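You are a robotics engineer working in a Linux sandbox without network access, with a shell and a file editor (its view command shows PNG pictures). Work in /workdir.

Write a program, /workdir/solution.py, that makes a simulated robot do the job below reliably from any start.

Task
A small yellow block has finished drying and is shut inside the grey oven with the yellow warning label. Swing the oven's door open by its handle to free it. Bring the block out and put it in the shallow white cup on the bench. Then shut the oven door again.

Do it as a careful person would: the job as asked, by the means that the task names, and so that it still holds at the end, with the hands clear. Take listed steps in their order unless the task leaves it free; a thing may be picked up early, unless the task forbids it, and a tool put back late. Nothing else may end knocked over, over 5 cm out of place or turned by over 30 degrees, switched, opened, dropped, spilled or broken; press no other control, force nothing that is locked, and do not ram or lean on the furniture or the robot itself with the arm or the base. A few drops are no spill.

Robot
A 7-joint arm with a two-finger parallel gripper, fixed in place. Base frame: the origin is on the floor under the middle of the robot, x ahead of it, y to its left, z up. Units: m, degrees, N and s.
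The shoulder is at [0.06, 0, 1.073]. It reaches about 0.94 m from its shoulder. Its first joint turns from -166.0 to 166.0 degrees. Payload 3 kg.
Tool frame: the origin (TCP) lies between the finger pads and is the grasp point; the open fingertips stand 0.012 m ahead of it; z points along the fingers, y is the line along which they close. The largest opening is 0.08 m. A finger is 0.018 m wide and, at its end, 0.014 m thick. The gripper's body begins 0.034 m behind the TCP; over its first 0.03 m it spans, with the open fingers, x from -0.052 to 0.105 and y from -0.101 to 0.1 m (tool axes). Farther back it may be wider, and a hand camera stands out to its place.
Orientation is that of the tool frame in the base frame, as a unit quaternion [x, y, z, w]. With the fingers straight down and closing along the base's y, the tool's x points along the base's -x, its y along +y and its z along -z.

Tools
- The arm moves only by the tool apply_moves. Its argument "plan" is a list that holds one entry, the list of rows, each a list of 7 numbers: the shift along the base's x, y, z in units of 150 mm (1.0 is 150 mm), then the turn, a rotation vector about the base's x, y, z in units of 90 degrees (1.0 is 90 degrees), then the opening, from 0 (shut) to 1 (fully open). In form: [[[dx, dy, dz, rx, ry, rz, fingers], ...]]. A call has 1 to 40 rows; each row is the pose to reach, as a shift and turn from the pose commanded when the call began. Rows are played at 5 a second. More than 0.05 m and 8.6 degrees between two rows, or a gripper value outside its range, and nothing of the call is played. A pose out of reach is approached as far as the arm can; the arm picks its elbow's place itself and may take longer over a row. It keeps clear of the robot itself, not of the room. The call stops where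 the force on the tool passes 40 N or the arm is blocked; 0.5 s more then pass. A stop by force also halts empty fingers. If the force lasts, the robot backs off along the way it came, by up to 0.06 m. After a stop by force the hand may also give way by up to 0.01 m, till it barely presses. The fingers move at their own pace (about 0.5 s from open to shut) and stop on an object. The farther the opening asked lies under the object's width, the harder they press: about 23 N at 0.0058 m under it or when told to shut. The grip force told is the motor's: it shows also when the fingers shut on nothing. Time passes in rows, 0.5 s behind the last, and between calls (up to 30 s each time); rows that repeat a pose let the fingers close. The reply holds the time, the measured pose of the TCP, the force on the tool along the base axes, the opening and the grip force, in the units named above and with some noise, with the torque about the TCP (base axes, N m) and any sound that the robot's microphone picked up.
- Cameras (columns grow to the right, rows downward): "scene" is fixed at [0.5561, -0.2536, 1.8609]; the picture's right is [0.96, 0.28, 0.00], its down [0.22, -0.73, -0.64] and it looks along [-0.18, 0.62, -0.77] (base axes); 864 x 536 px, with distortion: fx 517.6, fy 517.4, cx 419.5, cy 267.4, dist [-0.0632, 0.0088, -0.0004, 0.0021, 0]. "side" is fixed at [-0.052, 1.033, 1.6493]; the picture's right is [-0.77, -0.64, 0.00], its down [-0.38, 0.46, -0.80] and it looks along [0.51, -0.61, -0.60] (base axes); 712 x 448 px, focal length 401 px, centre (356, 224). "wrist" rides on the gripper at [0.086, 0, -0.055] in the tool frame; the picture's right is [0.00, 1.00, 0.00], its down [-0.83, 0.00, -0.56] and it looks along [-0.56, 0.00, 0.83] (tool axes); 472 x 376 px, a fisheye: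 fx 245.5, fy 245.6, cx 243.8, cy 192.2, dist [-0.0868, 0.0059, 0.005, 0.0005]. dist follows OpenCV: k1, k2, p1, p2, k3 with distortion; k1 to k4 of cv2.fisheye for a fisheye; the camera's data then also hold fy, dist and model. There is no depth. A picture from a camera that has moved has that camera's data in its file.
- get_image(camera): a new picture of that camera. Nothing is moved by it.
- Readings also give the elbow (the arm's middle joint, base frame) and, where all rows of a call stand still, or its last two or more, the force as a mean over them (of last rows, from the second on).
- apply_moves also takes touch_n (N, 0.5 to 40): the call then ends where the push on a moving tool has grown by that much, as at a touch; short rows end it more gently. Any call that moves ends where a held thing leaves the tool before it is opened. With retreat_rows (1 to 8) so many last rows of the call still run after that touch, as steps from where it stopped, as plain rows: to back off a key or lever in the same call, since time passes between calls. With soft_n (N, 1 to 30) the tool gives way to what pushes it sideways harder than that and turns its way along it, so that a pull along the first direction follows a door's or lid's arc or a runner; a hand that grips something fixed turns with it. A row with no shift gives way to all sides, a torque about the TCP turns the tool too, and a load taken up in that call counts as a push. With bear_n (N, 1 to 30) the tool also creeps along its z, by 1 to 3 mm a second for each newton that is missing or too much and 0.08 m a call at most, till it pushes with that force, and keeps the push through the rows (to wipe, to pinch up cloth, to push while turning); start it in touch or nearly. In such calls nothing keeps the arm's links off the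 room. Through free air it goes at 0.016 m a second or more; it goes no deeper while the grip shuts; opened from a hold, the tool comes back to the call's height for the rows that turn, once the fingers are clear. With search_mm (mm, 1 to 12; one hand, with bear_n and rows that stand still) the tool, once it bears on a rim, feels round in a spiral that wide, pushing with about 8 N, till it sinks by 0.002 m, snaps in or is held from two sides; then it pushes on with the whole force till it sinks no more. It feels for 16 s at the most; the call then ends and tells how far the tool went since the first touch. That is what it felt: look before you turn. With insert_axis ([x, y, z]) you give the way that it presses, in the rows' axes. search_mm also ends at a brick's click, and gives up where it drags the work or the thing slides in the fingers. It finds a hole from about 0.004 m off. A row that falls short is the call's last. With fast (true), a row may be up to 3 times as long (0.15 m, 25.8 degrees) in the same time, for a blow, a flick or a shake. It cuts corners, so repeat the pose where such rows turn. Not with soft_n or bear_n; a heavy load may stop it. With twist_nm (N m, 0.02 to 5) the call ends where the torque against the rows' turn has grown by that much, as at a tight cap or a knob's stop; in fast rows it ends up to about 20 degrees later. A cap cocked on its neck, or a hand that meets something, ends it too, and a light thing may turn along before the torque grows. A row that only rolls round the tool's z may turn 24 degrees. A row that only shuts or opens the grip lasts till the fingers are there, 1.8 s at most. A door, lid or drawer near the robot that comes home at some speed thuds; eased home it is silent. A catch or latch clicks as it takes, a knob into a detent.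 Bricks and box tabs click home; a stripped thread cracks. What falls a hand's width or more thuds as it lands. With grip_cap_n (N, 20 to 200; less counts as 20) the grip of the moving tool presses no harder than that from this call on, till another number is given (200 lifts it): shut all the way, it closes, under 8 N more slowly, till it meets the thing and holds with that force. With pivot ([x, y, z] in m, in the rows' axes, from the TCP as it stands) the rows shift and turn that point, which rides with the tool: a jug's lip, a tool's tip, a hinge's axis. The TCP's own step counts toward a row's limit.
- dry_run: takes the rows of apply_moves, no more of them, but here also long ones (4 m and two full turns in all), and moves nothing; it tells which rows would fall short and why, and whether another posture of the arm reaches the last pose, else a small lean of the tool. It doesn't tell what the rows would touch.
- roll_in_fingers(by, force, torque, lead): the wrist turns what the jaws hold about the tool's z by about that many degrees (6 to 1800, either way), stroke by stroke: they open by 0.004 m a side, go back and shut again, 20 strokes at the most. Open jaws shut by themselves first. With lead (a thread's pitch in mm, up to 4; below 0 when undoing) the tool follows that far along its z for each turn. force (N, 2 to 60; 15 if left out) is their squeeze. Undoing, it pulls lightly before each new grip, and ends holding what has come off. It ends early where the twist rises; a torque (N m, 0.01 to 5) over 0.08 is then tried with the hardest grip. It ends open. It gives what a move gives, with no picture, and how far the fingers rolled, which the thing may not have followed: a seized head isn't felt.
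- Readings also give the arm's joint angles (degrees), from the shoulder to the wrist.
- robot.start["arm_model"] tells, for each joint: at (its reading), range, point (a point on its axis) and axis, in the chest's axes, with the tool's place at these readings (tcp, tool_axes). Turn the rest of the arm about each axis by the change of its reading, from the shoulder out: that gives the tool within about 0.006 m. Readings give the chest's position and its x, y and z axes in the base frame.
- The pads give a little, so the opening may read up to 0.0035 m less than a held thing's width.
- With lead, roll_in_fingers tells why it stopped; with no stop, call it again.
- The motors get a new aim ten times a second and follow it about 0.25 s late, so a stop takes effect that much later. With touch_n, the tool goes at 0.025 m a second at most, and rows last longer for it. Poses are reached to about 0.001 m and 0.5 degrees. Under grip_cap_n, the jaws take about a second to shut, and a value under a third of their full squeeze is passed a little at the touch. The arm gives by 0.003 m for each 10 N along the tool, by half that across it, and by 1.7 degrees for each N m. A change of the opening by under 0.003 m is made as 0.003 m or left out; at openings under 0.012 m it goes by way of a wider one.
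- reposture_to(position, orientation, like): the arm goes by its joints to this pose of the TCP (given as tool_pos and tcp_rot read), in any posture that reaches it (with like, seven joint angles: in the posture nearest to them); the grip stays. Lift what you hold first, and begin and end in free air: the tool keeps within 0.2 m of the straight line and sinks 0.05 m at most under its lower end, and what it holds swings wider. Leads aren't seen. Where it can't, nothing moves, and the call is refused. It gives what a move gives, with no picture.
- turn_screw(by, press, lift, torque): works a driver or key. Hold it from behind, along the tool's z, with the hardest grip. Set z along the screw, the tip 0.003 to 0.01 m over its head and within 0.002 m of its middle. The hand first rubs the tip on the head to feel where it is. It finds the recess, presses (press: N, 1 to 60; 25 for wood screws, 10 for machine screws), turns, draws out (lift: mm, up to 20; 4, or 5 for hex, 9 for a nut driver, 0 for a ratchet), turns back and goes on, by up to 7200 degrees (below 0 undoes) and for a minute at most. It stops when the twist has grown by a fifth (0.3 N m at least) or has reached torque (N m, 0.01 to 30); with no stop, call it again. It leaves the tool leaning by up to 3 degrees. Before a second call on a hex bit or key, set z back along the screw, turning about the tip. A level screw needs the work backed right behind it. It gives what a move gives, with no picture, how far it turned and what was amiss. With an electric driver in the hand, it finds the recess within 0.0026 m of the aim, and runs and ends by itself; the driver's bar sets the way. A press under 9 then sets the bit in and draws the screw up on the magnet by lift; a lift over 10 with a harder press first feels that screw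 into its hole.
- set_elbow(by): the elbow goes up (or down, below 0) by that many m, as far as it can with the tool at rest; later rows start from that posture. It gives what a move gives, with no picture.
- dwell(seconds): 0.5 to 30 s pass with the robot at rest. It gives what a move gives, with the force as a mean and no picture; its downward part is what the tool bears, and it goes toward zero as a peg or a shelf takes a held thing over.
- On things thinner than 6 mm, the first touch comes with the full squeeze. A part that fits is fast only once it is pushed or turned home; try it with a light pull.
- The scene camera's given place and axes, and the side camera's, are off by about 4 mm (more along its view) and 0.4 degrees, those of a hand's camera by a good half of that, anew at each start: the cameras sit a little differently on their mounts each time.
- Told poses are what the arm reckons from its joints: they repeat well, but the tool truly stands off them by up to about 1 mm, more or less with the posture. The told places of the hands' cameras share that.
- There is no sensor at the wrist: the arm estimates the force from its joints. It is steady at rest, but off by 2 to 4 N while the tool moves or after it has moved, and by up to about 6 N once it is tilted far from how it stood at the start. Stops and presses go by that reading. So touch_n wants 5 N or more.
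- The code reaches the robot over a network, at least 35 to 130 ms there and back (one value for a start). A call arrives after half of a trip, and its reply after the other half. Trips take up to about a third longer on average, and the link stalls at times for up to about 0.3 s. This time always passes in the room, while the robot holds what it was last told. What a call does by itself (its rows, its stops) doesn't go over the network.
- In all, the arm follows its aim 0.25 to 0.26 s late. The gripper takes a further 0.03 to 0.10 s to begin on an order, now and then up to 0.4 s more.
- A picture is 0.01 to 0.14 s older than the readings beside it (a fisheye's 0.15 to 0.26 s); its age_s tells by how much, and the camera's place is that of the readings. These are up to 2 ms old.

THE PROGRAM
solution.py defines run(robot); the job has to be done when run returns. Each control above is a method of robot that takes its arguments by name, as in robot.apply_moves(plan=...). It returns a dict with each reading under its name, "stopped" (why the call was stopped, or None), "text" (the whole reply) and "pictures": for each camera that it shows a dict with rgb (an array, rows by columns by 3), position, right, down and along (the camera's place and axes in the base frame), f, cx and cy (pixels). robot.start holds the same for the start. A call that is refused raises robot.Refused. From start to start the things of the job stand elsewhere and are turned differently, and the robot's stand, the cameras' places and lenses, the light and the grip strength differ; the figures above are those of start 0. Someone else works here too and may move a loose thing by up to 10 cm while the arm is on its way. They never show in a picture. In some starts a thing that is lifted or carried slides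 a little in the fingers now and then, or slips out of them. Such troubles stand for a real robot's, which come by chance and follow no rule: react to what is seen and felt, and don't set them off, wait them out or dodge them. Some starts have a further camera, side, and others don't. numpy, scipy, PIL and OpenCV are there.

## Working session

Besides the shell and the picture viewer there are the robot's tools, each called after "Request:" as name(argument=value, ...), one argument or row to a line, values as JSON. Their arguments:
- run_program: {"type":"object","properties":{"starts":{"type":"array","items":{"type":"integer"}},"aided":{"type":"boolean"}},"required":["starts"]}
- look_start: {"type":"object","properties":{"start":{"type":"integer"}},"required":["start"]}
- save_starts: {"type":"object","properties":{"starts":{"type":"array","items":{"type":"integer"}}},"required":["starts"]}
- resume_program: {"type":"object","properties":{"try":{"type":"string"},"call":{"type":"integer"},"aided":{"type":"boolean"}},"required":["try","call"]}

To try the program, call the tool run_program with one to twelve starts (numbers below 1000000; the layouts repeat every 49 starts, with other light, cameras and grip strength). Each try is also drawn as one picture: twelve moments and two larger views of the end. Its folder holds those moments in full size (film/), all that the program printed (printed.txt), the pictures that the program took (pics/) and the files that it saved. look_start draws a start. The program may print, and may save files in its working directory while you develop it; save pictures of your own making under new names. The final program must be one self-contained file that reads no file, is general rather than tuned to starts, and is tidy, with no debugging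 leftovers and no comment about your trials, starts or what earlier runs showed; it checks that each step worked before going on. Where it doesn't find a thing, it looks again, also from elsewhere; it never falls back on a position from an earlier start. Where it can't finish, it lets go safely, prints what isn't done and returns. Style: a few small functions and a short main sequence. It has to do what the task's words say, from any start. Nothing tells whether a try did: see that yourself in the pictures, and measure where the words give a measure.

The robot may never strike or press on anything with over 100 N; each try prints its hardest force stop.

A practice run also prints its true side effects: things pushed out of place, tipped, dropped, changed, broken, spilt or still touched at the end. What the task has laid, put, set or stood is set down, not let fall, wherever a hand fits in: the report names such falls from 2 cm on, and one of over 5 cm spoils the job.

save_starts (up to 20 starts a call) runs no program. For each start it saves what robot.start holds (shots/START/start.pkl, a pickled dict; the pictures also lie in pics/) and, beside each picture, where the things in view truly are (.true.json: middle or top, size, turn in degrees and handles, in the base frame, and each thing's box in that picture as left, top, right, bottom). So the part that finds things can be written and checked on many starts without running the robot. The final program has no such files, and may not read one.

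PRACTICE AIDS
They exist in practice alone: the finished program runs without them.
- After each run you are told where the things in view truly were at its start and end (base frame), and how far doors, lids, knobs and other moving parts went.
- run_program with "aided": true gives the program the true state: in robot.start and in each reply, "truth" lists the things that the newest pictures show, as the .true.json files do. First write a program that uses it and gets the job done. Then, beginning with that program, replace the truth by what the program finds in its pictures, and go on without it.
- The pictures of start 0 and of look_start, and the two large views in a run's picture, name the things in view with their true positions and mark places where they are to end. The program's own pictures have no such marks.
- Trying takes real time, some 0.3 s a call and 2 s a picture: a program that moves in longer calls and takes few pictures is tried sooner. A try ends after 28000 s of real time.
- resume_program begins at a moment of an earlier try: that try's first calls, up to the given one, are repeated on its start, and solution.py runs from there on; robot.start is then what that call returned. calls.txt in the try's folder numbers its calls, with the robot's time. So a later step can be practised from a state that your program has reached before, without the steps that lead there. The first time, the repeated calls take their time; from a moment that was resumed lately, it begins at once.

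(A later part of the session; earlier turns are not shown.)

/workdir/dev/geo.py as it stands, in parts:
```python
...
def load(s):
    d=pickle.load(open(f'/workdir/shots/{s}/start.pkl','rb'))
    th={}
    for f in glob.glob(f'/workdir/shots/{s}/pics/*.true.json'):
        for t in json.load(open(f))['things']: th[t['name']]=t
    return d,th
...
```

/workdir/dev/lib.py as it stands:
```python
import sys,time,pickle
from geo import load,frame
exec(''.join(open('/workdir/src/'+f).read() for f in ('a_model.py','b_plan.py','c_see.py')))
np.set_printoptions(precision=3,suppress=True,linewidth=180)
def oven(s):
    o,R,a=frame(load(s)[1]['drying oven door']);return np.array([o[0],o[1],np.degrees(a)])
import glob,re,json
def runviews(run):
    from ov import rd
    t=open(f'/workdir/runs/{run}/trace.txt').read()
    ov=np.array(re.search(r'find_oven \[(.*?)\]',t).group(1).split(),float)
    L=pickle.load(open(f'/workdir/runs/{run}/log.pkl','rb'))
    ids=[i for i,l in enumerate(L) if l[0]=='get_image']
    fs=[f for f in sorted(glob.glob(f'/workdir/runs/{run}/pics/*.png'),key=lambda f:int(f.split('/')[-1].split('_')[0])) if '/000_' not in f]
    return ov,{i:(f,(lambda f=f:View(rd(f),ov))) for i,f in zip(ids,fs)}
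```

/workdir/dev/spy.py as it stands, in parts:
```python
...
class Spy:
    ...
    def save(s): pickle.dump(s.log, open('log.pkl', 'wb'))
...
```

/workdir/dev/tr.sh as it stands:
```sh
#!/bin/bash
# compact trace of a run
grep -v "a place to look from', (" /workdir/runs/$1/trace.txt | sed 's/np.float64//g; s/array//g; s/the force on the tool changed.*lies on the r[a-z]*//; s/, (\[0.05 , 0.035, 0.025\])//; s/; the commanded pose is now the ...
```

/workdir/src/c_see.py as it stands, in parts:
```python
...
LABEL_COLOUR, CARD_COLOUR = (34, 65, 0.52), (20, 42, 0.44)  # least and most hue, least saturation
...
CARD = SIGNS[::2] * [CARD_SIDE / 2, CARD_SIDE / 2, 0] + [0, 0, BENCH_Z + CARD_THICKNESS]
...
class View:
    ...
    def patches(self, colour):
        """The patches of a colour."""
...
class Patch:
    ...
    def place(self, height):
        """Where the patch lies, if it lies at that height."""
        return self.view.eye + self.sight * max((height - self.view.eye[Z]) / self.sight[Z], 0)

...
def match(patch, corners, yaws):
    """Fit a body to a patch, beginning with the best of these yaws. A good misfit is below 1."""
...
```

Request:
run_program(
  starts=[99,313,344,25,103,148,348,60],
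)

```text
start 99: the program ran to its end; ended at 440 s after 214 calls; force stops 0; side effects: none; picture: runs/047_start99/film.png
truly, at the start (base frame, m): drying oven door middle [0.869, 0.152, 1.073], turned to 0.0 degrees (shut 0.0, open 110.0); glue cup top [0.802, 0.45, 0.804], turned 108.0 degrees
truly, at the end (base frame, m): drying oven door middle [0.869, 0.152, 1.073], turned to -0.0 degrees (shut 0.0, open 110.0); glue block middle [0.806, 0.452, 0.816], turned 25.0 degrees; glue cup top [0.802, 0.45, 0.804], turned 108.0 degrees; board sample middle [0.688, -0.378, 0.802], turned -90.0 degrees; pressure gauge needle middle [0.826, -0.365, 0.875], turned to -0.0 degrees (shut 0.0, open 270.0); pump button middle [0.844, -0.48, 0.895], slid to -0.0 (shut 0.0, open 0.003); board sample middle [0.688, -0.18, 0.802], turned -90.0 degrees; board sample middle [0.688, -0.58, 0.802], turned -90.0 degrees; board strength tester power switch middle [0.843, -0.605, 0.894], turned to -12.0 degrees (shut -12.0, open 12.0); sample clamp ring middle [0.988, -0.48, 1.042], slid to 0.0 (shut 0.0, open 0.042); sample clamp lever middle [1.025, -0.48, 1.232], turned to 0.0 degrees (shut 0.0, open 80.0)
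truly, parts that move: drying oven door turns from 0 (shut) to 110 (open) degrees: 0 at the start, 0 to 104.4 on the way, -0 at the end; small made-up carton front flap turns from 0 (shut) to 150 (open) degrees: 100 at the start, 100 to 100 on the way, 100 at the end; drying oven power switch turns from -12 (shut) to 12 (open) degrees: -12 at the start, -12 to -12 on the way, -12 at the end; sample balance side door slides from 0 (shut) to 108 (open) mm: 0 at the start, 0 to 0 on the way, 0 at the end; sample balance tare button slides from 0 (shut) to 2 (open) mm: -0 at the start, -0 to -0 on the way, -0 at the end; drying oven wall switch turns from -12 (shut) to 12 (open) degrees: 12 at the start, 12 to 12 on the way, 12 at the end; pressure gauge needle turns from 0 (shut) to 270 (open) degrees: -0 at the start, -0 to -0 on the way, -0 at the end; sample clamp ring slides from 0 (shut) to 42 (open) mm: 0 at the start, 0 to 0 on the way, 0 at the end
Trouble with the block: the arm was stopped on its way: stopped in row 4: the held thing left the tool; the commanded pose is now the measured one
The block has slipped from the fingers.
The block lies in the cup and the oven is shut.

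start 313: the program ran to its end; ended at 431 s after 206 calls; force stops 0; side effects: none; picture: runs/047_start313/film.png
truly, at the start (base frame, m): drying oven door middle [0.869, 0.152, 1.073], turned to 0.0 degrees (shut 0.0, open 110.0); glue cup top [0.734, 0.408, 0.804], turned -107.0 degrees
truly, at the end (base frame, m): drying oven door middle [0.869, 0.152, 1.073], turned to -0.0 degrees (shut 0.0, open 110.0); glue block middle [0.734, 0.409, 0.816], turned -167.0 degrees; glue cup top [0.734, 0.408, 0.804], turned -107.0 degrees; board sample middle [0.685, -0.378, 0.802], turned -90.0 degrees; pressure gauge needle middle [0.826, -0.365, 0.875], turned to -0.0 degrees (shut 0.0, open 270.0); pump button middle [0.844, -0.48, 0.895], slid to -0.0 (shut 0.0, open 0.003); board sample middle [0.688, -0.18, 0.802], turned -90.0 degrees; board sample middle [0.688, -0.58, 0.802], turned -90.0 degrees; board strength tester power switch middle [0.843, -0.605, 0.894], turned to -12.0 degrees (shut -12.0, open 12.0); sample clamp ring middle [0.988, -0.48, 1.042], slid to 0.0 (shut 0.0, open 0.042); sample clamp lever middle [1.025, -0.48, 1.232], turned to 0.0 degrees (shut 0.0, open 80.0)
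truly, parts that move: drying oven door turns from 0 (shut) to 110 (open) degrees: 0 at the start, 0 to 104.4 on the way, -0 at the end; small made-up carton front flap turns from 0 (shut) to 150 (open) degrees: 100 at the start, 100 to 100 on the way, 100 at the end; drying oven power switch turns from -12 (shut) to 12 (open) degrees: -12 at the start, -12 to -12 on the way, -12 at the end; small made-up carton right flap turns from 0 (shut) to 150 (open) degrees: 100 at the start, 100 to 100 on the way, 100 at the end; sample balance side door slides from 0 (shut) to 108 (open) mm: 0 at the start, 0 to 0 on the way, 0 at the end; sample balance tare button slides from 0 (shut) to 2 (open) mm: -0 at the start, -0 to -0 on the way, -0 at the end; small made-up carton left flap turns from 0 (shut) to 150 (open) degrees: 100 at the start, 100 to 100 on the way, 100 at the end; sample clamp ring slides from 0 (shut) to 42 (open) mm: 0 at the start, 0 to 0 on the way, 0 at the end
The block lies in the cup and the oven is shut.

start 344: the program ran to its end; ended at 475 s after 236 calls; force stops 0; side effects: none; picture: runs/047_start344/film.png
truly, at the start (base frame, m): drying oven door middle [0.869, 0.152, 1.073], turned to 0.0 degrees (shut 0.0, open 110.0); glue cup top [0.802, 0.45, 0.804], turned 108.0 degrees
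truly, at the end (base frame, m): drying oven door middle [0.869, 0.152, 1.073], turned to -0.0 degrees (shut 0.0, open 110.0); glue block middle [0.804, 0.452, 0.816], turned -156.0 degrees; glue cup top [0.802, 0.449, 0.804], turned 108.0 degrees; board sample middle [0.686, -0.382, 0.802], turned -90.0 degrees; pressure gauge needle middle [0.826, -0.365, 0.875], turned to -0.0 degrees (shut 0.0, open 270.0); pump button middle [0.844, -0.48, 0.895], slid to -0.0 (shut 0.0, open 0.003); board sample middle [0.688, -0.18, 0.802], turned -90.0 degrees; board sample middle [0.688, -0.58, 0.802], turned -90.0 degrees; sample clamp ring middle [0.988, -0.48, 1.042], slid to 0.0 (shut 0.0, open 0.042); sample clamp lever middle [1.025, -0.48, 1.232], turned to 0.0 degrees (shut 0.0, open 80.0)
truly, parts that move: drying oven door turns from 0 (shut) to 110 (open) degrees: 0 at the start, 0 to 104.3 on the way, -0 at the end; drying oven power switch turns from -12 (shut) to 12 (open) degrees: -12 at the start, -12 to -12 on the way, -12 at the end; sample balance side door slides from 0 (shut) to 108 (open) mm: 0 at the start, 0 to 0 on the way, 0 at the end; sample balance tare button slides from 0 (shut) to 2 (open) mm: -0 at the start, -0 to -0 on the way, -0 at the end; pressure gauge needle turns from 0 (shut) to 270 (open) degrees: -0 at the start, -0 to -0 on the way, -0 at the end; drying oven wall switch turns from -12 (shut) to 12 (open) degrees: 12 at the start, 12 to 12 on the way, 12 at the end; sample clamp ring slides from 0 (shut) to 42 (open) mm: 0 at the start, 0 to 0 on the way, 0 at the end; sample clamp lever turns from 0 (shut) to 80 (open) degrees: 0 at the start, 0 to 0 on the way, 0 at the end
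Trouble with the block: the arm was stopped on its way: the held thing left the tool; the commanded pose is now the measured one
The block has slipped from the fingers.
Trouble with the block: the arm was stopped on its way: stopped in row 5: the held thing left the tool; the commanded pose is now the measured one
The block has slipped from the fingers.
The block lies in the cup and the oven is shut.

start 25: the program ran to its end; ended at 423 s after 202 calls; force stops 1, the hardest at 40 N; side effects: none; picture: runs/047_start25/film.png
truly, at the start (base frame, m): drying oven door middle [0.869, 0.102, 1.073], turned to 0.0 degrees (shut 0.0, open 110.0); glue cup top [0.795, 0.286, 0.804], turned 83.0 degrees
truly, at the end (base frame, m): drying oven door middle [0.869, 0.102, 1.073], turned to 0.0 degrees (shut 0.0, open 110.0); glue block middle [0.8, 0.287, 0.816], turned -164.0 degrees; glue cup top [0.795, 0.286, 0.804], turned 83.0 degrees; board sample middle [0.69, -0.431, 0.802], turned -90.0 degrees; pressure gauge needle middle [0.826, -0.415, 0.875], turned to -0.0 degrees (shut 0.0, open 270.0); pump button middle [0.844, -0.53, 0.895], slid to -0.0 (shut 0.0, open 0.003); board sample middle [0.688, -0.23, 0.802], turned -90.0 degrees; board sample middle [0.688, -0.63, 0.802], turned -90.0 degrees; board strength tester power switch middle [0.843, -0.655, 0.894], turned to -12.0 degrees (shut -12.0, open 12.0); sample clamp ring middle [0.988, -0.53, 1.042], slid to 0.0 (shut 0.0, open 0.042); sample clamp lever middle [1.025, -0.53, 1.232], turned to 0.0 degrees (shut 0.0, open 80.0)
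truly, parts that move: drying oven door turns from 0 (shut) to 110 (open) degrees: 0 at the start, 0 to 90.3 on the way, 0 at the end; small made-up carton front flap turns from 0 (shut) to 150 (open) degrees: 100 at the start, 100 to 100 on the way, 100 at the end; drying oven power switch turns from -12 (shut) to 12 (open) degrees: -12 at the start, -12 to -12 on the way, -12 at the end; sample balance side door slides from 0 (shut) to 108 (open) mm: 0 at the start, 0 to 0 on the way, 0 at the end; sample balance tare button slides from 0 (shut) to 2 (open) mm: -0 at the start, -0 to -0 on the way, -0 at the end; sample clamp lever turns from 0 (shut) to 80 (open) degrees: 0 at the start, 0 to 0 on the way, 0 at the end; sample clamp ring slides from 0 (shut) to 42 (open) mm: 0 at the start, 0 to 0 on the way, 0 at the end; pressure gauge needle turns from 0 (shut) to 270 (open) degrees: -0 at the start, -0 to -0 on the way, -0 at the end
Trouble with the door: the arm was stopped on its way: stopped in row 8: the force on the tool passed its limit at 40 N (the readings are from after the stop); the commanded pose is now the measured one
The block lies in the cup and the oven is shut.

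start 103: the program ran to its end; ended at 1438 s after 779 calls; force stops 2, the hardest at 41 N; side effects: sample was pushed out of place; picture: runs/047_start103/film.png
truly, at the start (base frame, m): drying oven door middle [0.869, 0.202, 1.073], turned to 0.0 degrees (shut 0.0, open 110.0); glue cup top [0.648, 0.496, 0.804], turned -154.0 degrees
truly, at the end (base frame, m): drying oven door middle [0.656, -0.06, 1.073], turned to 105.4 degrees (shut 0.0, open 110.0); glue cup top [0.648, 0.496, 0.804], turned -154.0 degrees; pressure gauge needle middle [0.826, -0.315, 0.875], turned to -0.0 degrees (shut 0.0, open 270.0); board sample middle [0.612, -0.288, 0.802], turned -55.0 degrees; pump button middle [0.844, -0.43, 0.895], slid to -0.0 (shut 0.0, open 0.003); board sample middle [0.688, -0.13, 0.802], turned -90.0 degrees; gauge zero button middle [0.844, -0.49, 0.895], slid to -0.0 (shut 0.0, open 0.003); sample clamp ring middle [0.988, -0.43, 1.042], slid to 0.0 (shut 0.0, open 0.042); board sample middle [0.688, -0.53, 0.802], turned -90.0 degrees; board strength tester power switch middle [0.843, -0.555, 0.894], turned to -12.0 degrees (shut -12.0, open 12.0); sample clamp lever middle [1.025, -0.43, 1.232], turned to 0.0 degrees (shut 0.0, open 80.0)
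truly, parts that move: drying oven door turns from 0 (shut) to 110 (open) degrees: 0 at the start, 0 to 105.4 on the way, 105.4 at the end; small made-up carton front flap turns from 0 (shut) to 150 (open) degrees: 100 at the start, 100 to 100 on the way, 100 at the end; drying oven power switch turns from -12 (shut) to 12 (open) degrees: -12 at the start, -12 to -12 on the way, -12 at the end; sample balance side door slides from 0 (shut) to 108 (open) mm: 0 at the start, 0 to 0 on the way, 0 at the end; sample balance tare button slides from 0 (shut) to 2 (open) mm: -0 at the start, -0 to -0 on the way, -0 at the end; pressure gauge needle turns from 0 (shut) to 270 (open) degrees: -0 at the start, -0 to -0 on the way, -0 at the end; sample clamp lever turns from 0 (shut) to 80 (open) degrees: 0 at the start, 0 to 0 on the way, 0 at the end; sample clamp ring slides from 0 (shut) to 42 (open) mm: 0 at the start, 0 to 0 on the way, 0 at the end
Trouble with the block: the arm was stopped on its way: stopped in row 3: the force on the tool passed its limit at 41 N (the readings are from after the stop); the commanded pose is now the measured one
Trouble with the block: the cardboard sample is nowhere to be seen
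Trouble with the block: the cardboard sample is nowhere to be seen
Trouble with the block: the cardboard sample is nowhere to be seen
Trouble with the block: the cardboard sample is nowhere to be seen
Trouble with the block: the cardboard sample is nowhere to be seen
Trouble with the block: the cardboard sample is nowhere to be seen
Trouble with the block: the cardboard sample is nowhere to be seen
Trouble with the block: the cardboard sample is nowhere to be seen
Trouble with the block: the cardboard sample is nowhere to be seen
Trouble with the block: the cardboard sample is nowhere to be seen
Trouble with the block: the cardboard sample is nowhere to be seen
Not done: put the block into the cup, shut the door (the block has not been seen in the cup).
Trouble with the cardboard sample: the cardboard sample is nowhere to be seen
Trouble with the cardboard sample: there is no clear way to lay the card down
Trouble with the cardboard sample: the cardboard sample is nowhere to be seen
Trouble with the cardboard sample: the cardboard sample is nowhere to be seen
Trouble with the cardboard sample: the cardboard sample is nowhere to be seen
Trouble with the cardboard sample: the cardboard sample is nowhere to be seen
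Trouble with the cardboard sample: the cardboard sample is nowhere to be seen
Trouble with the cardboard sample: there is no clear way to lay the card down
Trouble with the cardboard sample: the cardboard sample is nowhere to be seen
Not done: put the cardboard sample back (it does not lie as it did).

start 148: the program ran to its end; ended at 858 s after 489 calls; force stops 0; side effects: glue block on the floor; glue block was dropped, not set down; picture: runs/047_start148/film.png
truly, at the start (base frame, m): drying oven door middle [0.869, 0.152, 1.073], turned to 0.0 degrees (shut 0.0, open 110.0); glue cup top [0.802, 0.45, 0.804], turned 108.0 degrees
truly, at the end (base frame, m): drying oven door middle [0.655, -0.106, 1.073], turned to 104.2 degrees (shut 0.0, open 110.0); glue cup top [0.802, 0.45, 0.804], turned 108.0 degrees; board sample middle [0.685, -0.382, 0.802], turned -91.0 degrees; pressure gauge needle middle [0.826, -0.365, 0.875], turned to -0.0 degrees (shut 0.0, open 270.0); pump button middle [0.844, -0.48, 0.895], slid to -0.0 (shut 0.0, open 0.003); gauge zero button middle [0.844, -0.54, 0.895], slid to -0.0 (shut 0.0, open 0.003); board sample middle [0.688, -0.58, 0.802], turned -90.0 degrees; board sample middle [0.688, -0.18, 0.802], turned -90.0 degrees; board strength tester power switch middle [0.843, -0.605, 0.894], turned to -12.0 degrees (shut -12.0, open 12.0); sample clamp ring middle [0.988, -0.48, 1.042], slid to 0.0 (shut 0.0, open 0.042)
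truly, parts that move: drying oven door turns from 0 (shut) to 110 (open) degrees: 0 at the start, 0 to 104.2 on the way, 104.2 at the end; drying oven power switch turns from -12 (shut) to 12 (open) degrees: -12 at the start, -12 to -12 on the way, -12 at the end; sample balance side door slides from 0 (shut) to 108 (open) mm: 0 at the start, 0 to 0 on the way, 0 at the end; sample balance tare button slides from 0 (shut) to 2 (open) mm: -0 at the start, -0 to -0 on the way, -0 at the end; drying oven wall switch turns from -12 (shut) to 12 (open) degrees: 12 at the start, 12 to 12 on the way, 12 at the end; sample clamp ring slides from 0 (shut) to 42 (open) mm: 0 at the start, 0 to 0 on the way, 0 at the end; pressure gauge needle turns from 0 (shut) to 270 (open) degrees: -0 at the start, -0 to -0 on the way, -0 at the end; pump button slides from 0 (shut) to 3 (open) mm: -0 at the start, -0 to -0 on the way, -0 at the end
Trouble with the block: the arm was stopped on its way: stopped in row 8: the held thing left the tool; the commanded pose is now the measured one
The block has slipped from the fingers.
Trouble with the block: the block is nowhere to be seen
Trouble with the block: the block is nowhere to be seen
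Trouble with the block: the block is nowhere to be seen
Trouble with the block: the block is nowhere to be seen
Trouble with the block: the block is nowhere to be seen
Trouble with the block: the block is nowhere to be seen
Trouble with the block: the block is nowhere to be seen
Trouble with the block: the block is nowhere to be seen
Trouble with the block: the block is nowhere to be seen
Trouble with the block: the block is nowhere to be seen
Trouble with the block: the block is nowhere to be seen
Not done: put the block into the cup, shut the door (the block has not been seen in the cup).

start 348: the program ran to its end; ended at 423 s after 204 calls; force stops 0; side effects: none; picture: runs/047_start348/film.png
truly, at the start (base frame, m): drying oven door middle [0.869, 0.202, 1.073], turned to 0.0 degrees (shut 0.0, open 110.0); glue cup top [0.648, 0.496, 0.804], turned -154.0 degrees
truly, at the end (base frame, m): drying oven door middle [0.869, 0.202, 1.073], turned to -0.0 degrees (shut 0.0, open 110.0); glue block middle [0.649, 0.495, 0.816], turned -6.0 degrees; glue cup top [0.648, 0.496, 0.804], turned -155.0 degrees; board sample middle [0.689, -0.336, 0.802], turned -90.0 degrees; pressure gauge needle middle [0.826, -0.315, 0.875], turned to -0.0 degrees (shut 0.0, open 270.0); pump button middle [0.844, -0.43, 0.895], slid to -0.0 (shut 0.0, open 0.003); board sample middle [0.688, -0.53, 0.802], turned -90.0 degrees; board sample middle [0.688, -0.13, 0.802], turned -90.0 degrees; board strength tester power switch middle [0.843, -0.555, 0.894], turned to -12.0 degrees (shut -12.0, open 12.0); sample clamp ring middle [0.988, -0.43, 1.042], slid to 0.0 (shut 0.0, open 0.042); sample clamp lever middle [1.025, -0.43, 1.232],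 turned to 0.0 degrees (shut 0.0, open 80.0)
truly, parts that move: drying oven door turns from 0 (shut) to 110 (open) degrees: 0 at the start, 0 to 104.8 on the way, -0 at the end; drying oven power switch turns from -12 (shut) to 12 (open) degrees: -12 at the start, -12 to -12 on the way, -12 at the end; small made-up carton front flap turns from 0 (shut) to 150 (open) degrees: 100 at the start, 100 to 100 on the way, 100 at the end; sample balance side door slides from 0 (shut) to 108 (open) mm: 0 at the start, 0 to 0 on the way, 0 at the end; sample balance tare button slides from 0 (shut) to 2 (open) mm: -0 at the start, -0 to -0 on the way, -0 at the end; sample clamp lever turns from 0 (shut) to 80 (open) degrees: 0 at the start, 0 to 0 on the way, 0 at the end; sample clamp ring slides from 0 (shut) to 42 (open) mm: 0 at the start, 0 to 0 on the way, 0 at the end; pump button slides from 0 (shut) to 3 (open) mm: -0 at the start, -0 to -0 on the way, -0 at the end
The block lies in the cup and the oven is shut.

start 60: the program ran to its end; ended at 441 s after 216 calls; force stops 0; side effects: none; picture: runs/047_start60/film.png
truly, at the start (base frame, m): drying oven door middle [0.869, 0.202, 1.073], turned to 0.0 degrees (shut 0.0, open 110.0); glue cup top [0.74, 0.425, 0.804], turned -79.0 degrees
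truly, at the end (base frame, m): drying oven door middle [0.869, 0.202, 1.073], turned to -0.0 degrees (shut 0.0, open 110.0); glue block middle [0.74, 0.427, 0.816], turned 103.0 degrees; glue cup top [0.74, 0.427, 0.804], turned -78.0 degrees; board sample middle [0.687, -0.33, 0.802], turned -90.0 degrees; pressure gauge needle middle [0.826, -0.315, 0.875], turned to -0.0 degrees (shut 0.0, open 270.0); pump button middle [0.844, -0.43, 0.895], slid to -0.0 (shut 0.0, open 0.003); board sample middle [0.688, -0.13, 0.802], turned -90.0 degrees; board sample middle [0.688, -0.53, 0.802], turned -90.0 degrees; board strength tester power switch middle [0.843, -0.555, 0.894], turned to -12.0 degrees (shut -12.0, open 12.0); sample clamp ring middle [0.988, -0.43, 1.042], slid to 0.0 (shut 0.0, open 0.042); sample clamp lever middle [1.025, -0.43, 1.232], turned to 0.0 degrees (shut 0.0, open 80.0)
truly, parts that move: drying oven door turns from 0 (shut) to 110 (open) degrees: 0 at the start, 0 to 104.7 on the way, -0 at the end; small made-up carton front flap turns from 0 (shut) to 150 (open) degrees: 100 at the start, 100 to 100 on the way, 100 at the end; drying oven power switch turns from -12 (shut) to 12 (open) degrees: -12 at the start, -12 to -12 on the way, -12 at the end; sample balance side door slides from 0 (shut) to 108 (open) mm: 0 at the start, 0 to 0 on the way, 0 at the end; sample balance tare button slides from 0 (shut) to 2 (open) mm: -0 at the start, -0 to -0 on the way, -0 at the end; sample clamp lever turns from 0 (shut) to 80 (open) degrees: 0 at the start, 0 to 0 on the way, 0 at the end; sample clamp ring slides from 0 (shut) to 42 (open) mm: 0 at the start, 0 to 0 on the way, 0 at the end; pressure gauge needle turns from 0 (shut) to 270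 (open) degrees: -0 at the start, -0 to -0 on the way, -0 at the end
Trouble with the block: the block is not where it was
The block lies in the cup and the oven is shut.
```

```bash
cd /workdir && dev/tr.sh 047_start103 200 | sed -n 5,45p; echo; dev/tr.sh 047_start148 200 | sed -n 18,45p; echo; dev/tr.sh 047_start25 200 | sed -n 1,16p; cat dev/calls.py
```

```text
12 plan ('swing the door', ((1.0), [105.0, 1.178, 51.69, 39.523, 49.438, 11.61, 11.139, -2.1], [70, 31, -52, 88, 20, 22, 7])) 2.6s
29 pull_handle ('Fmax 9', 0.0399) 4.3s
34 spot_door ((106.0), (([  0.001,  -0.003, 104.852]), (0.08684196020217425)), 'believed 105.0') 0.1s
38 spot_block (([0.259, 0.139, 1.032]), 143) 0.0s
42 spot_block (([0.259, 0.144, 1.032]), 142) 0.1s
42 plan ('draw the block forward', None) 3.5s
42 plan ('draw the block forward', None) 3.5s
42 plan ('draw the block forward', ((14.4), [-7.126, 77.0, -11.776, 0.004, 0.374, 0.293, 0.872, 0.086, 0.018], [-28, 13, 48, 120, -134, 39, -60])) 3.9s
42 plan ('draw the block forward', ((8.2), [-5.913, 72.043, -15.545, 0.004, 0.224, 0.182, 0.977, 0.083, 0.018], [-13, 9, 30, 119, -129, 29, -65])) 4.1s
50 spot_card Card(x=(-0.17770532815194845), y=(-0.32117422492838044), yaw=(-0.08483283980584844), quarters=np.int64(0)) 0.0s
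50 plan ('slide a thing along the bench', ((2.4), [22.741, 0.0, -0.128], [-82, 59, 61, 100, -61, 37, 2])) 1.1s
  STOP 56 apply_moves 5 stopped in row 5:  [-1.0, 1.2, -0.1] 0.0598
58 slide ('Fmax 3', 0.0598) 1.7s
63 spot_card Card(x=(-0.2566035030809761), y=(-0.3196406087501149), yaw=(0.2040594735805854), quarters=np.int64(0)) 0.1s
63 plan ('take the card', ((0.5), [-0.071], [-110, 61, 50, 133, 94, 48, 85])) 0.7s
  STOP 83 apply_moves None stopped in row 9: the force on the tool passed its limit at 40 N (the readings are from after the stop); the c [-4.2, 1.6, 2.1] 0.0035
  STOP 85 apply_moves None stopped in row 3: the force on the tool passed its limit at 41 N (the readings are from after the stop); the c [-8.9, 1.0, 3.4] 0.0038
85 stroke TROUBLE the arm was stopped on its way: stopped in row 3: the force on the tool passed its limit at 41 N (the readings are from after the stop)
99 rake TROUBLE the arm was stopped on its way: stopped in row 3: the force on the tool passed its limit at 41 N (the readings are from after the stop)
111 spot_block (([0.26 , 0.143, 1.032]), 142) 0.1s
111 plan ('draw the block forward', None) 3.3s
111 plan ('draw the block forward', None) 3.3s
111 plan ('draw the block forward', ((14.4), [-7.484, 77.0, 5.508, 0.004, 0.38, 0.3, 0.744, 0.072, 0.018], [-27, 13, 46, 120, -133, 39, -33])) 3.5s
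111 plan ('draw the block forward', ((8.3), [-5.881, 72.346, -15.061, 0.004, 0.224, 0.177, 0.942, 0.083, 0.018], [-17, 9, 33, 119, -130, 30, -64])) 3.8s
119 spot_card Card(x=(-0.21006757788635722), y=(-0.2815731379333896), yaw=(34.95186656703086), quarters=np.int64(0)) 0.0s
119 plan ('slide a thing along the bench', ((2.6), [23.041, 0.0, -0.289], [-89, 58, 65, 111, -69, 36, 11])) 1.0s
  STOP 125 apply_moves 5 stopped in row 5:  [-0.5, 0.7, 1.9] 0.0595
127 slide ('Fmax 11', 0.0595) 1.7s
132 spot_card None 0.0s
138 spot_card None 0.0s
142 spot_card None 0.0s
146 spot_card None 0.0s
150 spot_card None 0.1s
156 spot_card None 0.0s
156 rake TROUBLE the cardboard sample is nowhere to be seen
163 spot_block (([0.26 , 0.143, 1.032]), 140) 0.0s
163 plan ('draw the block forward', None) 3.1s
163 plan ('draw the block forward', ((14.4), [-7.271, 76.983, -10.701, 0.004, 0.38, 0.3, 0.851, 0.086, 0.019], [-27, 13, 46, 120, -133, 39, -59])) 4.1s
163 plan ('draw the block forward', ((8.2), [-5.922, 72.047, -16.671, 0.004, 0.185, 0.243, 0.993, 0.084, 0.018], [-15, 9, 31, 119, -130, 29, -66])) 4.7s
169 spot_card None 0.0s
174 spot_card None 0.0s

66 spot_card Card(x=(-0.2559762877997713), y=(-0.32084012548210517), yaw=(0.03713440283841862), quarters=np.int64(0)) 0.0s
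66 plan ('take the card', ((0.5), [0.592], [-106, 62, 46, 117, 95, 49, -86])) 0.6s
90 stroke ('Fmax 8', 0.0035) 8.5s
  STOP 100 apply_moves 6 stopped in row 10:  [-4.8, -4.5, -0.3] 0.0035
102 rake ('Fmax 7', 0.0305) 36.5s
113 spot_block (([0.067, 0.168, 1.032]), 91) 0.1s
113 plan ('take the block', ((3.8), [-0.566, 0.691, 40.597, 0.253, 41.634, 0.492, 0.004], [15, 26, -8, 92, -4, 22, 11])) 1.1s
  STOP 124 apply_moves None stopped in row 8: the held thing left the tool [-1.3, -2.4, -0.4] 0.0
124 take_block TROUBLE the arm was stopped on its way: stopped in row 8: the held thing left the tool
129 spot_cup None 0.0s
129 spot_block None 0.1s
133 spot_block None 0.1s
137 spot_block None 0.0s
141 spot_block None 0.1s
145 spot_block None 0.0s
149 spot_block None 0.0s
153 spot_block None 0.0s
158 spot_block None 0.1s
162 spot_block None 0.0s
166 spot_block None 0.0s
170 spot_block None 0.0s
174 spot_block None 0.0s
181 spot_block None 0.0s
185 spot_block None 0.1s
190 spot_block None 0.1s
194 spot_block None 0.0s
198 spot_block None 0.0s
202 spot_block None 0.1s

4 spot_door ((-1.8), (([-0.001,  0.005, -1.044]), (0.1135737739689284)), 'believed 0.0') 0.1s
8 spot_door ((-0.2), (([0.007, 0.008, 0.329]), (0.09191137317482509)), 'believed 0.0') 0.0s
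8 find_oven [ 0.865 -0.113 -0.145] 3.6s
12 spot_cup [-0.064  0.396  0.845] 0.1s
12 plan ('swing the door', ((0.9), [105.0, 1.178, 43.358, 38.232, 40.584, 5.609, 5.898, -8.85], [56, 22, -42, 89, 6, 32, 13])) 2.9s
  STOP 26 apply_moves None stopped in row 8: the force on the tool passed its limit at 40 N (the readings are from after the stop); the c [-1.1, 1.7, -1.5] 0.0119
28 pull_handle TROUBLE the arm was stopped on its way: stopped in row 8: the force on the tool passed its limit at 40 N (the readings are from after the stop)
33 spot_door ((89.0), (([ 0.002,  0.004, 90.015]), (0.1012382144955362)), 'believed 78.8') 0.1s
37 spot_block (([0.241, 0.348, 1.032]), 6) 0.1s
41 spot_block (([0.24 , 0.341, 1.032]), 9) 0.1s
41 plan ('draw the block forward', None) 3.5s
41 plan ('draw the block forward', None) 3.5s
41 plan ('draw the block forward', None) 5.7s
41 plan ('draw the block forward', ((7.9), [21.627, 72.472, -8.76, 0.004, -0.243, -0.126, 0.832, 0.069, 0.018], [87, 66, -92, 126, 146, 57, 73])) 4.1s
48 spot_card Card(x=(-0.1734457238431261), y=(-0.3213907109420814), yaw=(0.33697271971551856), quarters=np.int64(0)) 0.0s
48 plan ('slide a thing along the bench', ((4.2), [25.0, 0.0, -0.023], [-82, 67, 62, 86, -58, 42, -11])) 1.1s
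import sys,pickle,numpy as np
np.set_printoptions(precision=4,suppress=True,linewidth=200)
L=pickle.load(open(f'/workdir/runs/{sys.argv[1]}/log.pkl','rb'))
for i in range(int(sys.argv[2]),min(len(L),int(sys.argv[3])+1)):
    n,k,o,_=L[i]
    if n=='get_image': print(i,n);continue
    if 'refused' in o: print(i,'REFUSED',np.round(k.get('like',0)));continue
    x=''
    if n=='reposture_to': x='like %s got %s'%(np.round(k['like']).astype(int),np.round(o['joint angles']).astype(int))
    if n=='apply_moves': r=np.array(k['plan'][0]);x='rows %d last %s g%.2f t%s q %s'%(len(r),(r[-1,:3]*150).round(1),r[-1,6],k.get('touch_n'),np.round(o['joint angles']).astype(int))
    print(i,n[:5],np.array(o['tool_pos']),o['ft_force'],o['gripper_width'],x,(o.get('stopped') or '')[:30])
```

```bash
cd /workdir/dev && python calls.py 047_start103 70 102; echo; python calls.py 047_start25 14 30; echo; python calls.py 047_start148 116 127; python - <<'E'
import pickle
L=pickle.load(open('/workdir/runs/047_start148/log.pkl','rb'))
for i in (124,125,126): print(L[i][2].get('text','')[:700])
L=pickle.load(open('/workdir/runs/047_start103/log.pkl','rb'))
for i in (83,85): print(L[i][2].get('text','')[:700])
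L=pickle.load(open('/workdir/runs/047_start25/log.pkl','rb'))
for i in (26,): print(L[i][2].get('text','')[:700])
E
```

```text
70 repos [ 0.4867 -0.2879  0.8017] [0.3, 2.3, 1.2] 0.0301 like [-110   61   50  133   94   48   85] got [-110   61   50  133   94   48   85] 
71 apply [ 0.5459 -0.2792  0.802 ] [-0.4, 2.6, 0.5] 0.0301 rows 4 last [59.2  8.8  0.3] g0.38 t12 q [-102   65   51  127  100   46   83] 
72 apply [ 0.5459 -0.2789  0.8021] [-0.2, 2.3, 1.1] 0.0035 rows 3 last [0. 0. 0.] g0.00 tNone q [-102   65   51  127  100   46   82] 
73 apply [ 0.5459 -0.2792  0.8622] [-1.8, 1.9, 1.1] 0.0035 rows 6 last [-0.  -0.2 59.9] g0.00 tNone q [-107   58   58  132  104   44   86] 
74 repos [ 0.5543 -0.3758  0.9612] [-0.1, 3.2, 0.2] 0.0035 like [-105   37   61  122   77   40   76] got [-105   37   60  122   78   40   76] 
75 repos [ 0.574  -0.4294  1.1154] [0.4, 1.2, 0.1] 0.0035 like [-104   17   63  113   51   36   66] got [-101   16   59  113   52   37   65] 
76 repos [ 0.6132 -0.3951  1.3087] [0.2, 1.4, -1.1] 0.0035 like [-103   -3   65  104   24   32   56] got [-96  -2  59 104  22  31  57] 
77 repos [ 0.6707 -0.2478  1.3392] [0.2, 1.1, 0.2] 0.0032 like [-77 -11  52 109   6  24  30] got [-74 -10  50 109   4  24  31] 
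78 repos [ 0.677  -0.0799  1.3966] [0.0, 0.5, 0.0] 0.0032 like [-51 -18  39 114 -13  17   4] got [-49 -18  37 114 -14  17   5] 
79 repos [0.6246 0.0799 1.4548] [1.6, 1.5, 0.2] 0.0032 like [-25 -26  25 119 -31   9 -22] got [-25 -26  25 119 -32   9 -21] 
80 repos [0.6738 0.1042 1.3156] [1.1, 1.0, 0.1] 0.0032 like [-21 -14  27 119 -64  16 -36] got [-22 -14  28 119 -63  16 -36] 
81 repos [0.6982 0.1281 1.1918] [-0.3, 0.9, 1.4] 0.0032 like [-17  -3  28 119 -96  22 -51] got [-23  -3  34 119 -96  22 -50] 
82 repos [0.7093 0.166  1.0861] [0.5, 1.4, 0.5] 0.0032 like [ -13    9   30  119 -129   29  -65] got [ -11    9   27  119 -129   29  -65] 
83 apply [0.783  0.1726 1.0857] [-4.2, 1.6, 2.1] 0.0035 rows 9 last [ 86.5  -0.  -10.3] g0.00 tNone q [  -9   21   26  104 -126   29  -73] stopped in row 9: the force on
84 apply [0.7802 0.1731 1.0806] [-7.1, 2.6, 8.3] 0.0035 rows 1 last [ 0.   0.  -9.9] g0.00 tNone q [  -9   21   26  105 -129   30  -71] 
85 apply [0.7814 0.1743 1.0822] [-8.9, 1.0, 3.4] 0.0038 rows 6 last [-71.3  -7.3   5.9] g0.00 tNone q [  -8   22   25  104 -126   28  -74] stopped in row 3: the force on
86 repos [0.7163 0.2503 1.0808] [0.1, 2.4, 1.2] 0.0035 like [ -11   16   34  111 -110   24  -43] got [ -10   16   32  111 -110   24  -42] 
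87 repos [0.6424 0.319  1.0795] [0.1, 0.5, 0.1] 0.0035 like [-14  11  43 118 -94  20 -12] got [-12  11  40 118 -94  20 -11] 
88 repos [0.566  0.375  1.0715] [-0.1, 2.1, 0.6] 0.0035 like [-17   6  51 126 -78  16  20] got [-10   5  44 126 -76  15  19] 
89 repos [0.4926 0.4138 1.0547] [1.6, 1.4, 0.7] 0.0035 like [-20   0  60 133 -62  11  51] got [-20   0  60 133 -61  11  50] 
90 repos [0.6443 0.2215 1.1738] [-0.7, 1.1, -0.2] 0.0035 like [-34  -9  53 125 -28  22  51] got [-34 -10  54 125 -27  22  50] 
91 repos [0.6672 0.0376 1.2955] [-0.2, 1.2, 0.2] 0.0035 like [-47 -19  47 117   5  33  51] got [-46 -19  46 117   4  33  51] 
92 repos [ 0.6234 -0.0694  1.4249] [0.0, 1.8, 0.5] 0.0035 like [-60 -29  40 109  38  44  50] got [-59 -29  39 109  36  43  51] 
93 repos [ 0.6439 -0.2536  1.1625] [-0.1, 2.9, 0.7] 0.0035 like [-76   0  46 117  60  44  62] got [-69   0  40 117  60  43  62] 
94 repos [ 0.5868 -0.3063  0.9575] [-1.2, 2.0, 1.8] 0.0035 like [-91  29  52 124  82  44  74] got [-89  28  50 124  83  45  74] 
95 repos [ 0.5458 -0.2787  0.8628] [-0.6, 2.5, 1.1] 0.0035 like [-107   58   58  132  104   44   86] got [-108   59   59  132  104   42   85] 
96 apply [ 0.5464 -0.279   0.802 ] [-0.9, 2.1, 3.0] 0.0035 rows 10 last [  0.1  -0.4 -60.3] g0.00 tNone q [-102   66   52  125   90   44   91] 
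97 apply [ 0.5659 -0.2799  0.802 ] [-0.7, 2.1, 1.1] 0.0035 rows 11 last [20.  0.  0.] g0.00 t6 q [-100   67   52  122   91   43   91] 
98 apply [ 0.5658 -0.2799  0.802 ] [-0.8, 2.0, 1.1] 0.0304 rows 3 last [0. 0. 0.] g0.38 tNone q [-100   67   52  122   91   43   91] 
99 apply [ 0.5077 -0.2947  0.8021] [0.7, 2.6, 0.8] 0.0304 rows 6 last [-58.1 -15.1   0. ] g0.38 tNone q [-107   63   50  128   86   47   93] 
100 apply [ 0.5078 -0.2947  0.8021] [0.6, 2.6, 0.7] 0.0794 rows 3 last [0. 0. 0.] g1.00 tNone q [-107   63   50  128   86   47   93] 
101 repos [ 0.5436 -0.3221  0.8723] [-1.1, 2.8, 1.1] 0.0794 like [-100   48   53  121   58   46   78] got [-98  47  51 120  60  48  76] 
102 repos [ 0.5894 -0.3365  0.9678] [0.3, 0.8, 0.2] 0.0794 like [-92  34  56 113  30  46  62] got [-90  32  53 113  32  47  61] 

14 repos [0.6564 0.4434 1.2395] [0.9, 1.4, -1.5] 0.04 like [ 46  23 -12  70   2  65   5] got [ 45  23 -10  70   1  65   5] 
15 repos [0.7269 0.3173 1.3454] [0.7, 2.5, -1.3] 0.04 like [ 50  14 -28  78   1  48  13] got [ 48  14 -26  78   0  48  13] 
16 repos [0.7821 0.2632 1.2294] [-0.8, 0.3, -0.5] 0.04 like [ 56  22 -42  89   6  32  13] got [ 55  22 -40  89   4  32  14] 
17 apply [0.8092 0.2654 1.2001] [-0.2, 0.4, -0.5] 0.04 rows 3 last [ 27.2   2.4 -29.6] g0.50 tNone q [ 50  28 -37  84   8  31  12] 
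18 apply [0.8302 0.2667 1.1777] [-1.1, 1.1, 0.8] 0.04 rows 2 last [ 20.6   2.1 -22.1] g0.50 t12 q [ 46  32 -34  80  11  30  10] 
19 apply [0.8293 0.2715 1.1779] [-0.1, 6.0, 0.2] 0.0119 rows 3 last [0. 0. 0.] g0.00 tNone q [ 47  32 -34  80  11  30  11] 
20 apply [0.7427 0.2534 1.1779] [-2.6, 4.0, -1.2] 0.0119 rows 8 last [-85.9 -16.5   0.3] g0.00 tNone q [ 48  13 -29 105  11  21  -5] 
21 apply [0.6634 0.2165 1.1779] [-3.2, 6.2, -1.0] 0.0119 rows 8 last [-79.4 -36.5   0. ] g0.00 tNone q [ 46  -4 -26 122  17  21 -25] 
22 apply [0.5942 0.1623 1.1778] [-1.8, 5.2, -1.0] 0.0119 rows 8 last [-69.3 -53.4   0. ] g0.00 tNone q [ 48 -20 -32 134  18  27 -42] 
23 apply [0.5396 0.0937 1.1778] [-3.2, 3.6, -0.7] 0.0119 rows 8 last [-55.4 -68.    0. ] g0.00 tNone q [ 45 -34 -37 141  14  38 -55] 
24 apply [0.5015 0.0138 1.1776] [0.9, 0.9, -0.4] 0.0119 rows 8 last [-38.5 -78.9   0. ] g0.00 tNone q [ 43 -43 -45 140   9  54 -68] 
25 apply [ 0.483  -0.0717  1.1779] [3.0, 3.5, -0.8] 0.0119 rows 8 last [-19.1 -85.8   0. ] g0.00 tNone q [ 44 -44 -55 132   5  70 -82] 
26 apply [ 0.4827 -0.1429  1.1776] [-1.1, 1.7, -1.5] 0.0119 rows 8 last [  1.1 -87.8   0. ] g0.00 tNone q [ 50 -43 -66 121   2  82 -93] stopped in row 8: the force on
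27 apply [ 0.4827 -0.1429  1.1768] [-2.1, 1.3, -1.6] 0.04 rows 3 last [0. 0. 0.] g0.50 tNone q [ 50 -43 -66 121   2  82 -93] 
28 apply [ 0.478  -0.1883  1.2307] [-1.6, 3.3, -2.1] 0.04 rows 8 last [ -4.6 -45.   53.4] g0.50 tNone q [ 52 -42 -68 108   2  92 -93] 
29 apply [ 0.478  -0.1883  1.2305] [-1.8, 3.4, -1.9] 0.0799 rows 3 last [0. 0. 0.] g1.00 tNone q [ 52 -42 -68 109   2  92 -93] 
30 repos [ 0.5414 -0.2077  1.2244] [-1.4, 1.8, -2.0] 0.0799 like [ 64 -37 -77 101  -1  86 -81] got [ 64 -37 -78 101  -1  86 -81] 

116 repos [0.7415 0.2796 1.0226] [-1.4, -2.6, -0.2] 0.0799 like [ 10  24  12 105 -55  18 -27] got [ 10  24  12 105 -55  18 -27] 
117 repos [0.7371 0.2662 1.0179] [-1.0, -2.8, -0.1] 0.0799 like [ 20  23   2 106 -37  23  -9] got [ 20  23   2 106 -36  23  -9] 
118 repos [0.8452 0.1044 1.1149] [-2.5, -2.5, -1.0] 0.0799 like [15 26 -8 92 -4 22 11] got [14 26 -7 92 -4 22 11] 
119 apply [0.8855 0.1078 1.0775] [-1.9, -2.4, 0.4] 0.0799 rows 4 last [ 40.4   2.4 -36.9] g1.00 t12 q [13 36 -7 81 -3 23 10] 
120 get_image
121 apply [0.9263 0.1076 1.0409] [-1.5, -3.0, 0.1] 0.0799 rows 4 last [ 41.2  -0.3 -36. ] g1.00 t12 q [11 48 -6 67 -2 25  9] 
122 apply [0.9263 0.1076 1.0415] [-1.8, -2.7, 0.1] 0.0496 rows 3 last [0. 0. 0.] g0.00 tNone q [11 48 -6 67 -2 25 10] 
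123 apply [0.9263 0.1077 1.0507] [-1.1, -1.8, -1.6] 0.0496 rows 2 last [ 0.4 -0.1 10. ] g0.00 tNone q [11 47 -6 67 -2 26 10] 
124 apply [0.8691 0.1063 1.0931] [-1.3, -2.4, -0.4] 0.0 rows 11 last [-81.8  -2.   63.8] g0.00 tNone q [13 32 -7 86 -4 22 11] stopped in row 8: the held thi
125 apply [0.8691 0.1065 1.0932] [-1.7, -2.4, -0.7] 0.0795 rows 3 last [0. 0. 0.] g1.00 tNone q [13 32 -7 86 -4 22 11] 
126 repos [0.7466 0.2453 1.0337] [-1.5, -2.3, -0.8] 0.0795 like [ 31  23 -11 103 -24  28 -12] got [ 31  23 -12 103 -24  28 -12] 
127 repos [0.6879 0.2739 0.9123] [-1.4, -1.7, -1.0] 0.0795 like [ 31  28  -7 111 -52  23 -41] got [ 31  28  -7 111 -52  23 -42] 
time: 275.4
tool_pos: [0.8691, 0.1063, 1.0931]
tcp_rot: [-0.008, 0.937, 0.004, 0.349]
ft_force: [-1.3, -2.4, -0.4]
moment: [0.3, -0.21, -0.2]
gripper_width: 0.0
grasp_force: 25.3
joint angles: [13.1, 31.9, -6.7, 86.0, -3.6, 21.8, 10.6]
elbow: [0.2928, 0.044, 1.298]
joints allow a turn about the tool's z of: [140.0, -250.0]
chest position: [0.0001, 0.0001, 1.073]
chest axes: [[1.0, 0.0, 0.0], [0.0, 1.0, 0.0], [0.0, 0.0, 1.0]]
heard: thud
stopped in row 8: the held thing left the tool; the commanded pose is now the measured one
time: 277.0
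tool_pos: [0.8691, 0.1065, 1.0932]
tcp_rot: [-0.008, 0.938, 0.005, 0.348]
ft_force: [-1.7, -2.4, -0.7]
mean force: [-1.62, -2.38, -0.72]
moment: [0.27, -0.28, -0.2]
gripper_width: 0.0795
grasp_force: 0.0
joint angles: [13.1, 31.9, -6.7, 85.9, -3.6, 22.0, 10.6]
elbow: [0.2928, 0.044, 1.298]
joints allow a turn about the tool's z of: [140.0, -250.0]
chest position: [0.0001, 0.0001, 1.073]
chest axes: [[1.0, 0.0, 0.0], [0.0, 1.0, 0.0], [0.0, 0.0, 1.0]]
heard: thud
time: 280.4
tool_pos: [0.7466, 0.2453, 1.0337]
tcp_rot: [-0.428, 0.86, -0.16, 0.228]
ft_force: [-1.5, -2.3, -0.8]
moment: [0.16, -0.22, -0.21]
gripper_width: 0.0795
grasp_force: 0.0
joint angles: [31.4, 22.8, -11.7, 103.1, -24.2, 28.2, -12.5]
elbow: [0.2371, 0.0879, 1.3329]
chest position: [0.0001, 0.0001, 1.073]
chest axes: [[1.0, 0.0001, 0.0], [-0.0001, 1.0, 0.0], [0.0, 0.0, 1.0]]
time: 168.8
tool_pos: [0.783, 0.1726, 1.0857]
tcp_rot: [0.801, 0.103, 0.574, 0.137]
ft_force: [-4.2, 1.6, 2.1]
moment: [-0.17, -0.21, -0.06]
gripper_width: 0.0035
grasp_force: 28.0
joint angles: [-9.0, 21.4, 25.5, 103.9, -126.3, 28.7, -73.4]
elbow: [0.2482, 0.006, 1.34]
joints allow a turn about the tool's z of: [240.0, -140.0]
chest position: [-0.0001, -0.0001, 1.073]
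chest axes: [[1.0, 0.0, 0.0002], [0.0, 1.0, 0.0], [-0.0002, 0.0, 1.0]]
stops so far: 1, the hardest at 40 N
stopped in row 9: the force on the tool passed its limit at 40 N (the readings are from after the stop); the commanded pose is now the measured one
time: 170.6
tool_pos: [0.7814, 0.1743, 1.0822]
tcp_rot: [0.803, 0.106, 0.57, 0.138]
ft_force: [-8.9, 1.0, 3.4]
moment: [-0.3, -0.09, -0.27]
gripper_width: 0.0038
grasp_force: 28.6
joint angles: [-8.5, 21.5, 25.1, 104.1, -125.8, 28.5, -74.0]
elbow: [0.248, 0.007, 1.3399]
joints allow a turn about the tool's z of: [240.0, -140.0]
chest position: [-0.0002, -0.0003, 1.073]
chest axes: [[1.0, -0.0001, 0.0004], [0.0001, 1.0, 0.0002], [-0.0004, -0.0002, 1.0]]
stops so far: 2, the hardest at 41 N
stopped in row 3: the force on the tool passed its limit at 41 N (the readings are from after the stop); the commanded pose is now the measured one
time: 49.0
tool_pos: [0.4827, -0.1429, 1.1776]
tcp_rot: [-0.631, 0.695, 0.23, 0.256]
ft_force: [-1.1, 1.7, -1.5]
moment: [0.17, -0.08, -0.09]
gripper_width: 0.0119
grasp_force: 42.8
joint angles: [50.0, -42.7, -66.2, 120.6, 1.9, 81.9, -93.0]
elbow: [-0.004, -0.1941, 1.3281]
joints allow a turn about the tool's z of: [230.0, -150.0]
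chest position: [-0.0001, 0.0001, 1.0729]
chest axes: [[1.0, 0.0, 0.0], [0.0, 1.0, 0.0], [0.0, 0.0, 1.0]]
stops so far: 1, the hardest at 40 N
stopped in row 8: the force on the tool passed its limit at 40 N (the readings are from after the stop); the commanded pose is now the measured one
```

```bash
cd /workdir/dev && ls ../runs/047_start25/film ../runs/047_start103/film | tr '\n' ' ' && python - <<'E'
from lib import *
from PIL import Image
ov,V=runviews('047_start103')
ims=[Image.open(V[i][0]).convert('RGB') for i in (119,132)]+[Image.open(sorted(glob.glob('/workdir/runs/047_start25/film/*'))[2]).convert('RGB'),Image.open(sorted(glob.glob('/workdir/runs/047_start25/film/*'))[1]).convert('RGB')]
S=Image.new('RGB',(1300,800))
for k,i in enumerate(ims):S.paste(i,(650*(k%2),400*(k//2)))
S.save('o.png')
v=V[132][1]()
for p in v.patches(CARD_COLOUR): print(p.place(.804),p.radius,match(p,CARD,range(-45,45,10)))
E
```

```text
../runs/047_start103/film: 00_0s.png 01_36s.png 02_96s.png 03_146s.png 04_206s.png 05_342s.png 06_487s.png 07_749s.png 08_876s.png 09_1038s.png 10_1277s.png 11_1438s.png  ../runs/047_start25/film: 00_0s.png 01_17s.png 02_42s.png 03_63s.png 04_100s.png 05_129s.png 06_155s.png 07_210s.png 08_247s.png 09_291s.png 10_361s.png 11_423s.png [-0.19  -0.497  0.804] 56.562688967801456 (array([-0.177, -0.52 ,  0.044]), np.float64(1.4416142432663508))
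[-0.228 -0.21   0.804] 155.96430336801947 (array([ -0.228,  -0.21 , -45.   ]), inf)
[-0.315  0.086  0.804] 66.5908301671016 (array([-0.291,  0.096, 63.769]), np.float64(2.4186389881778485))
```

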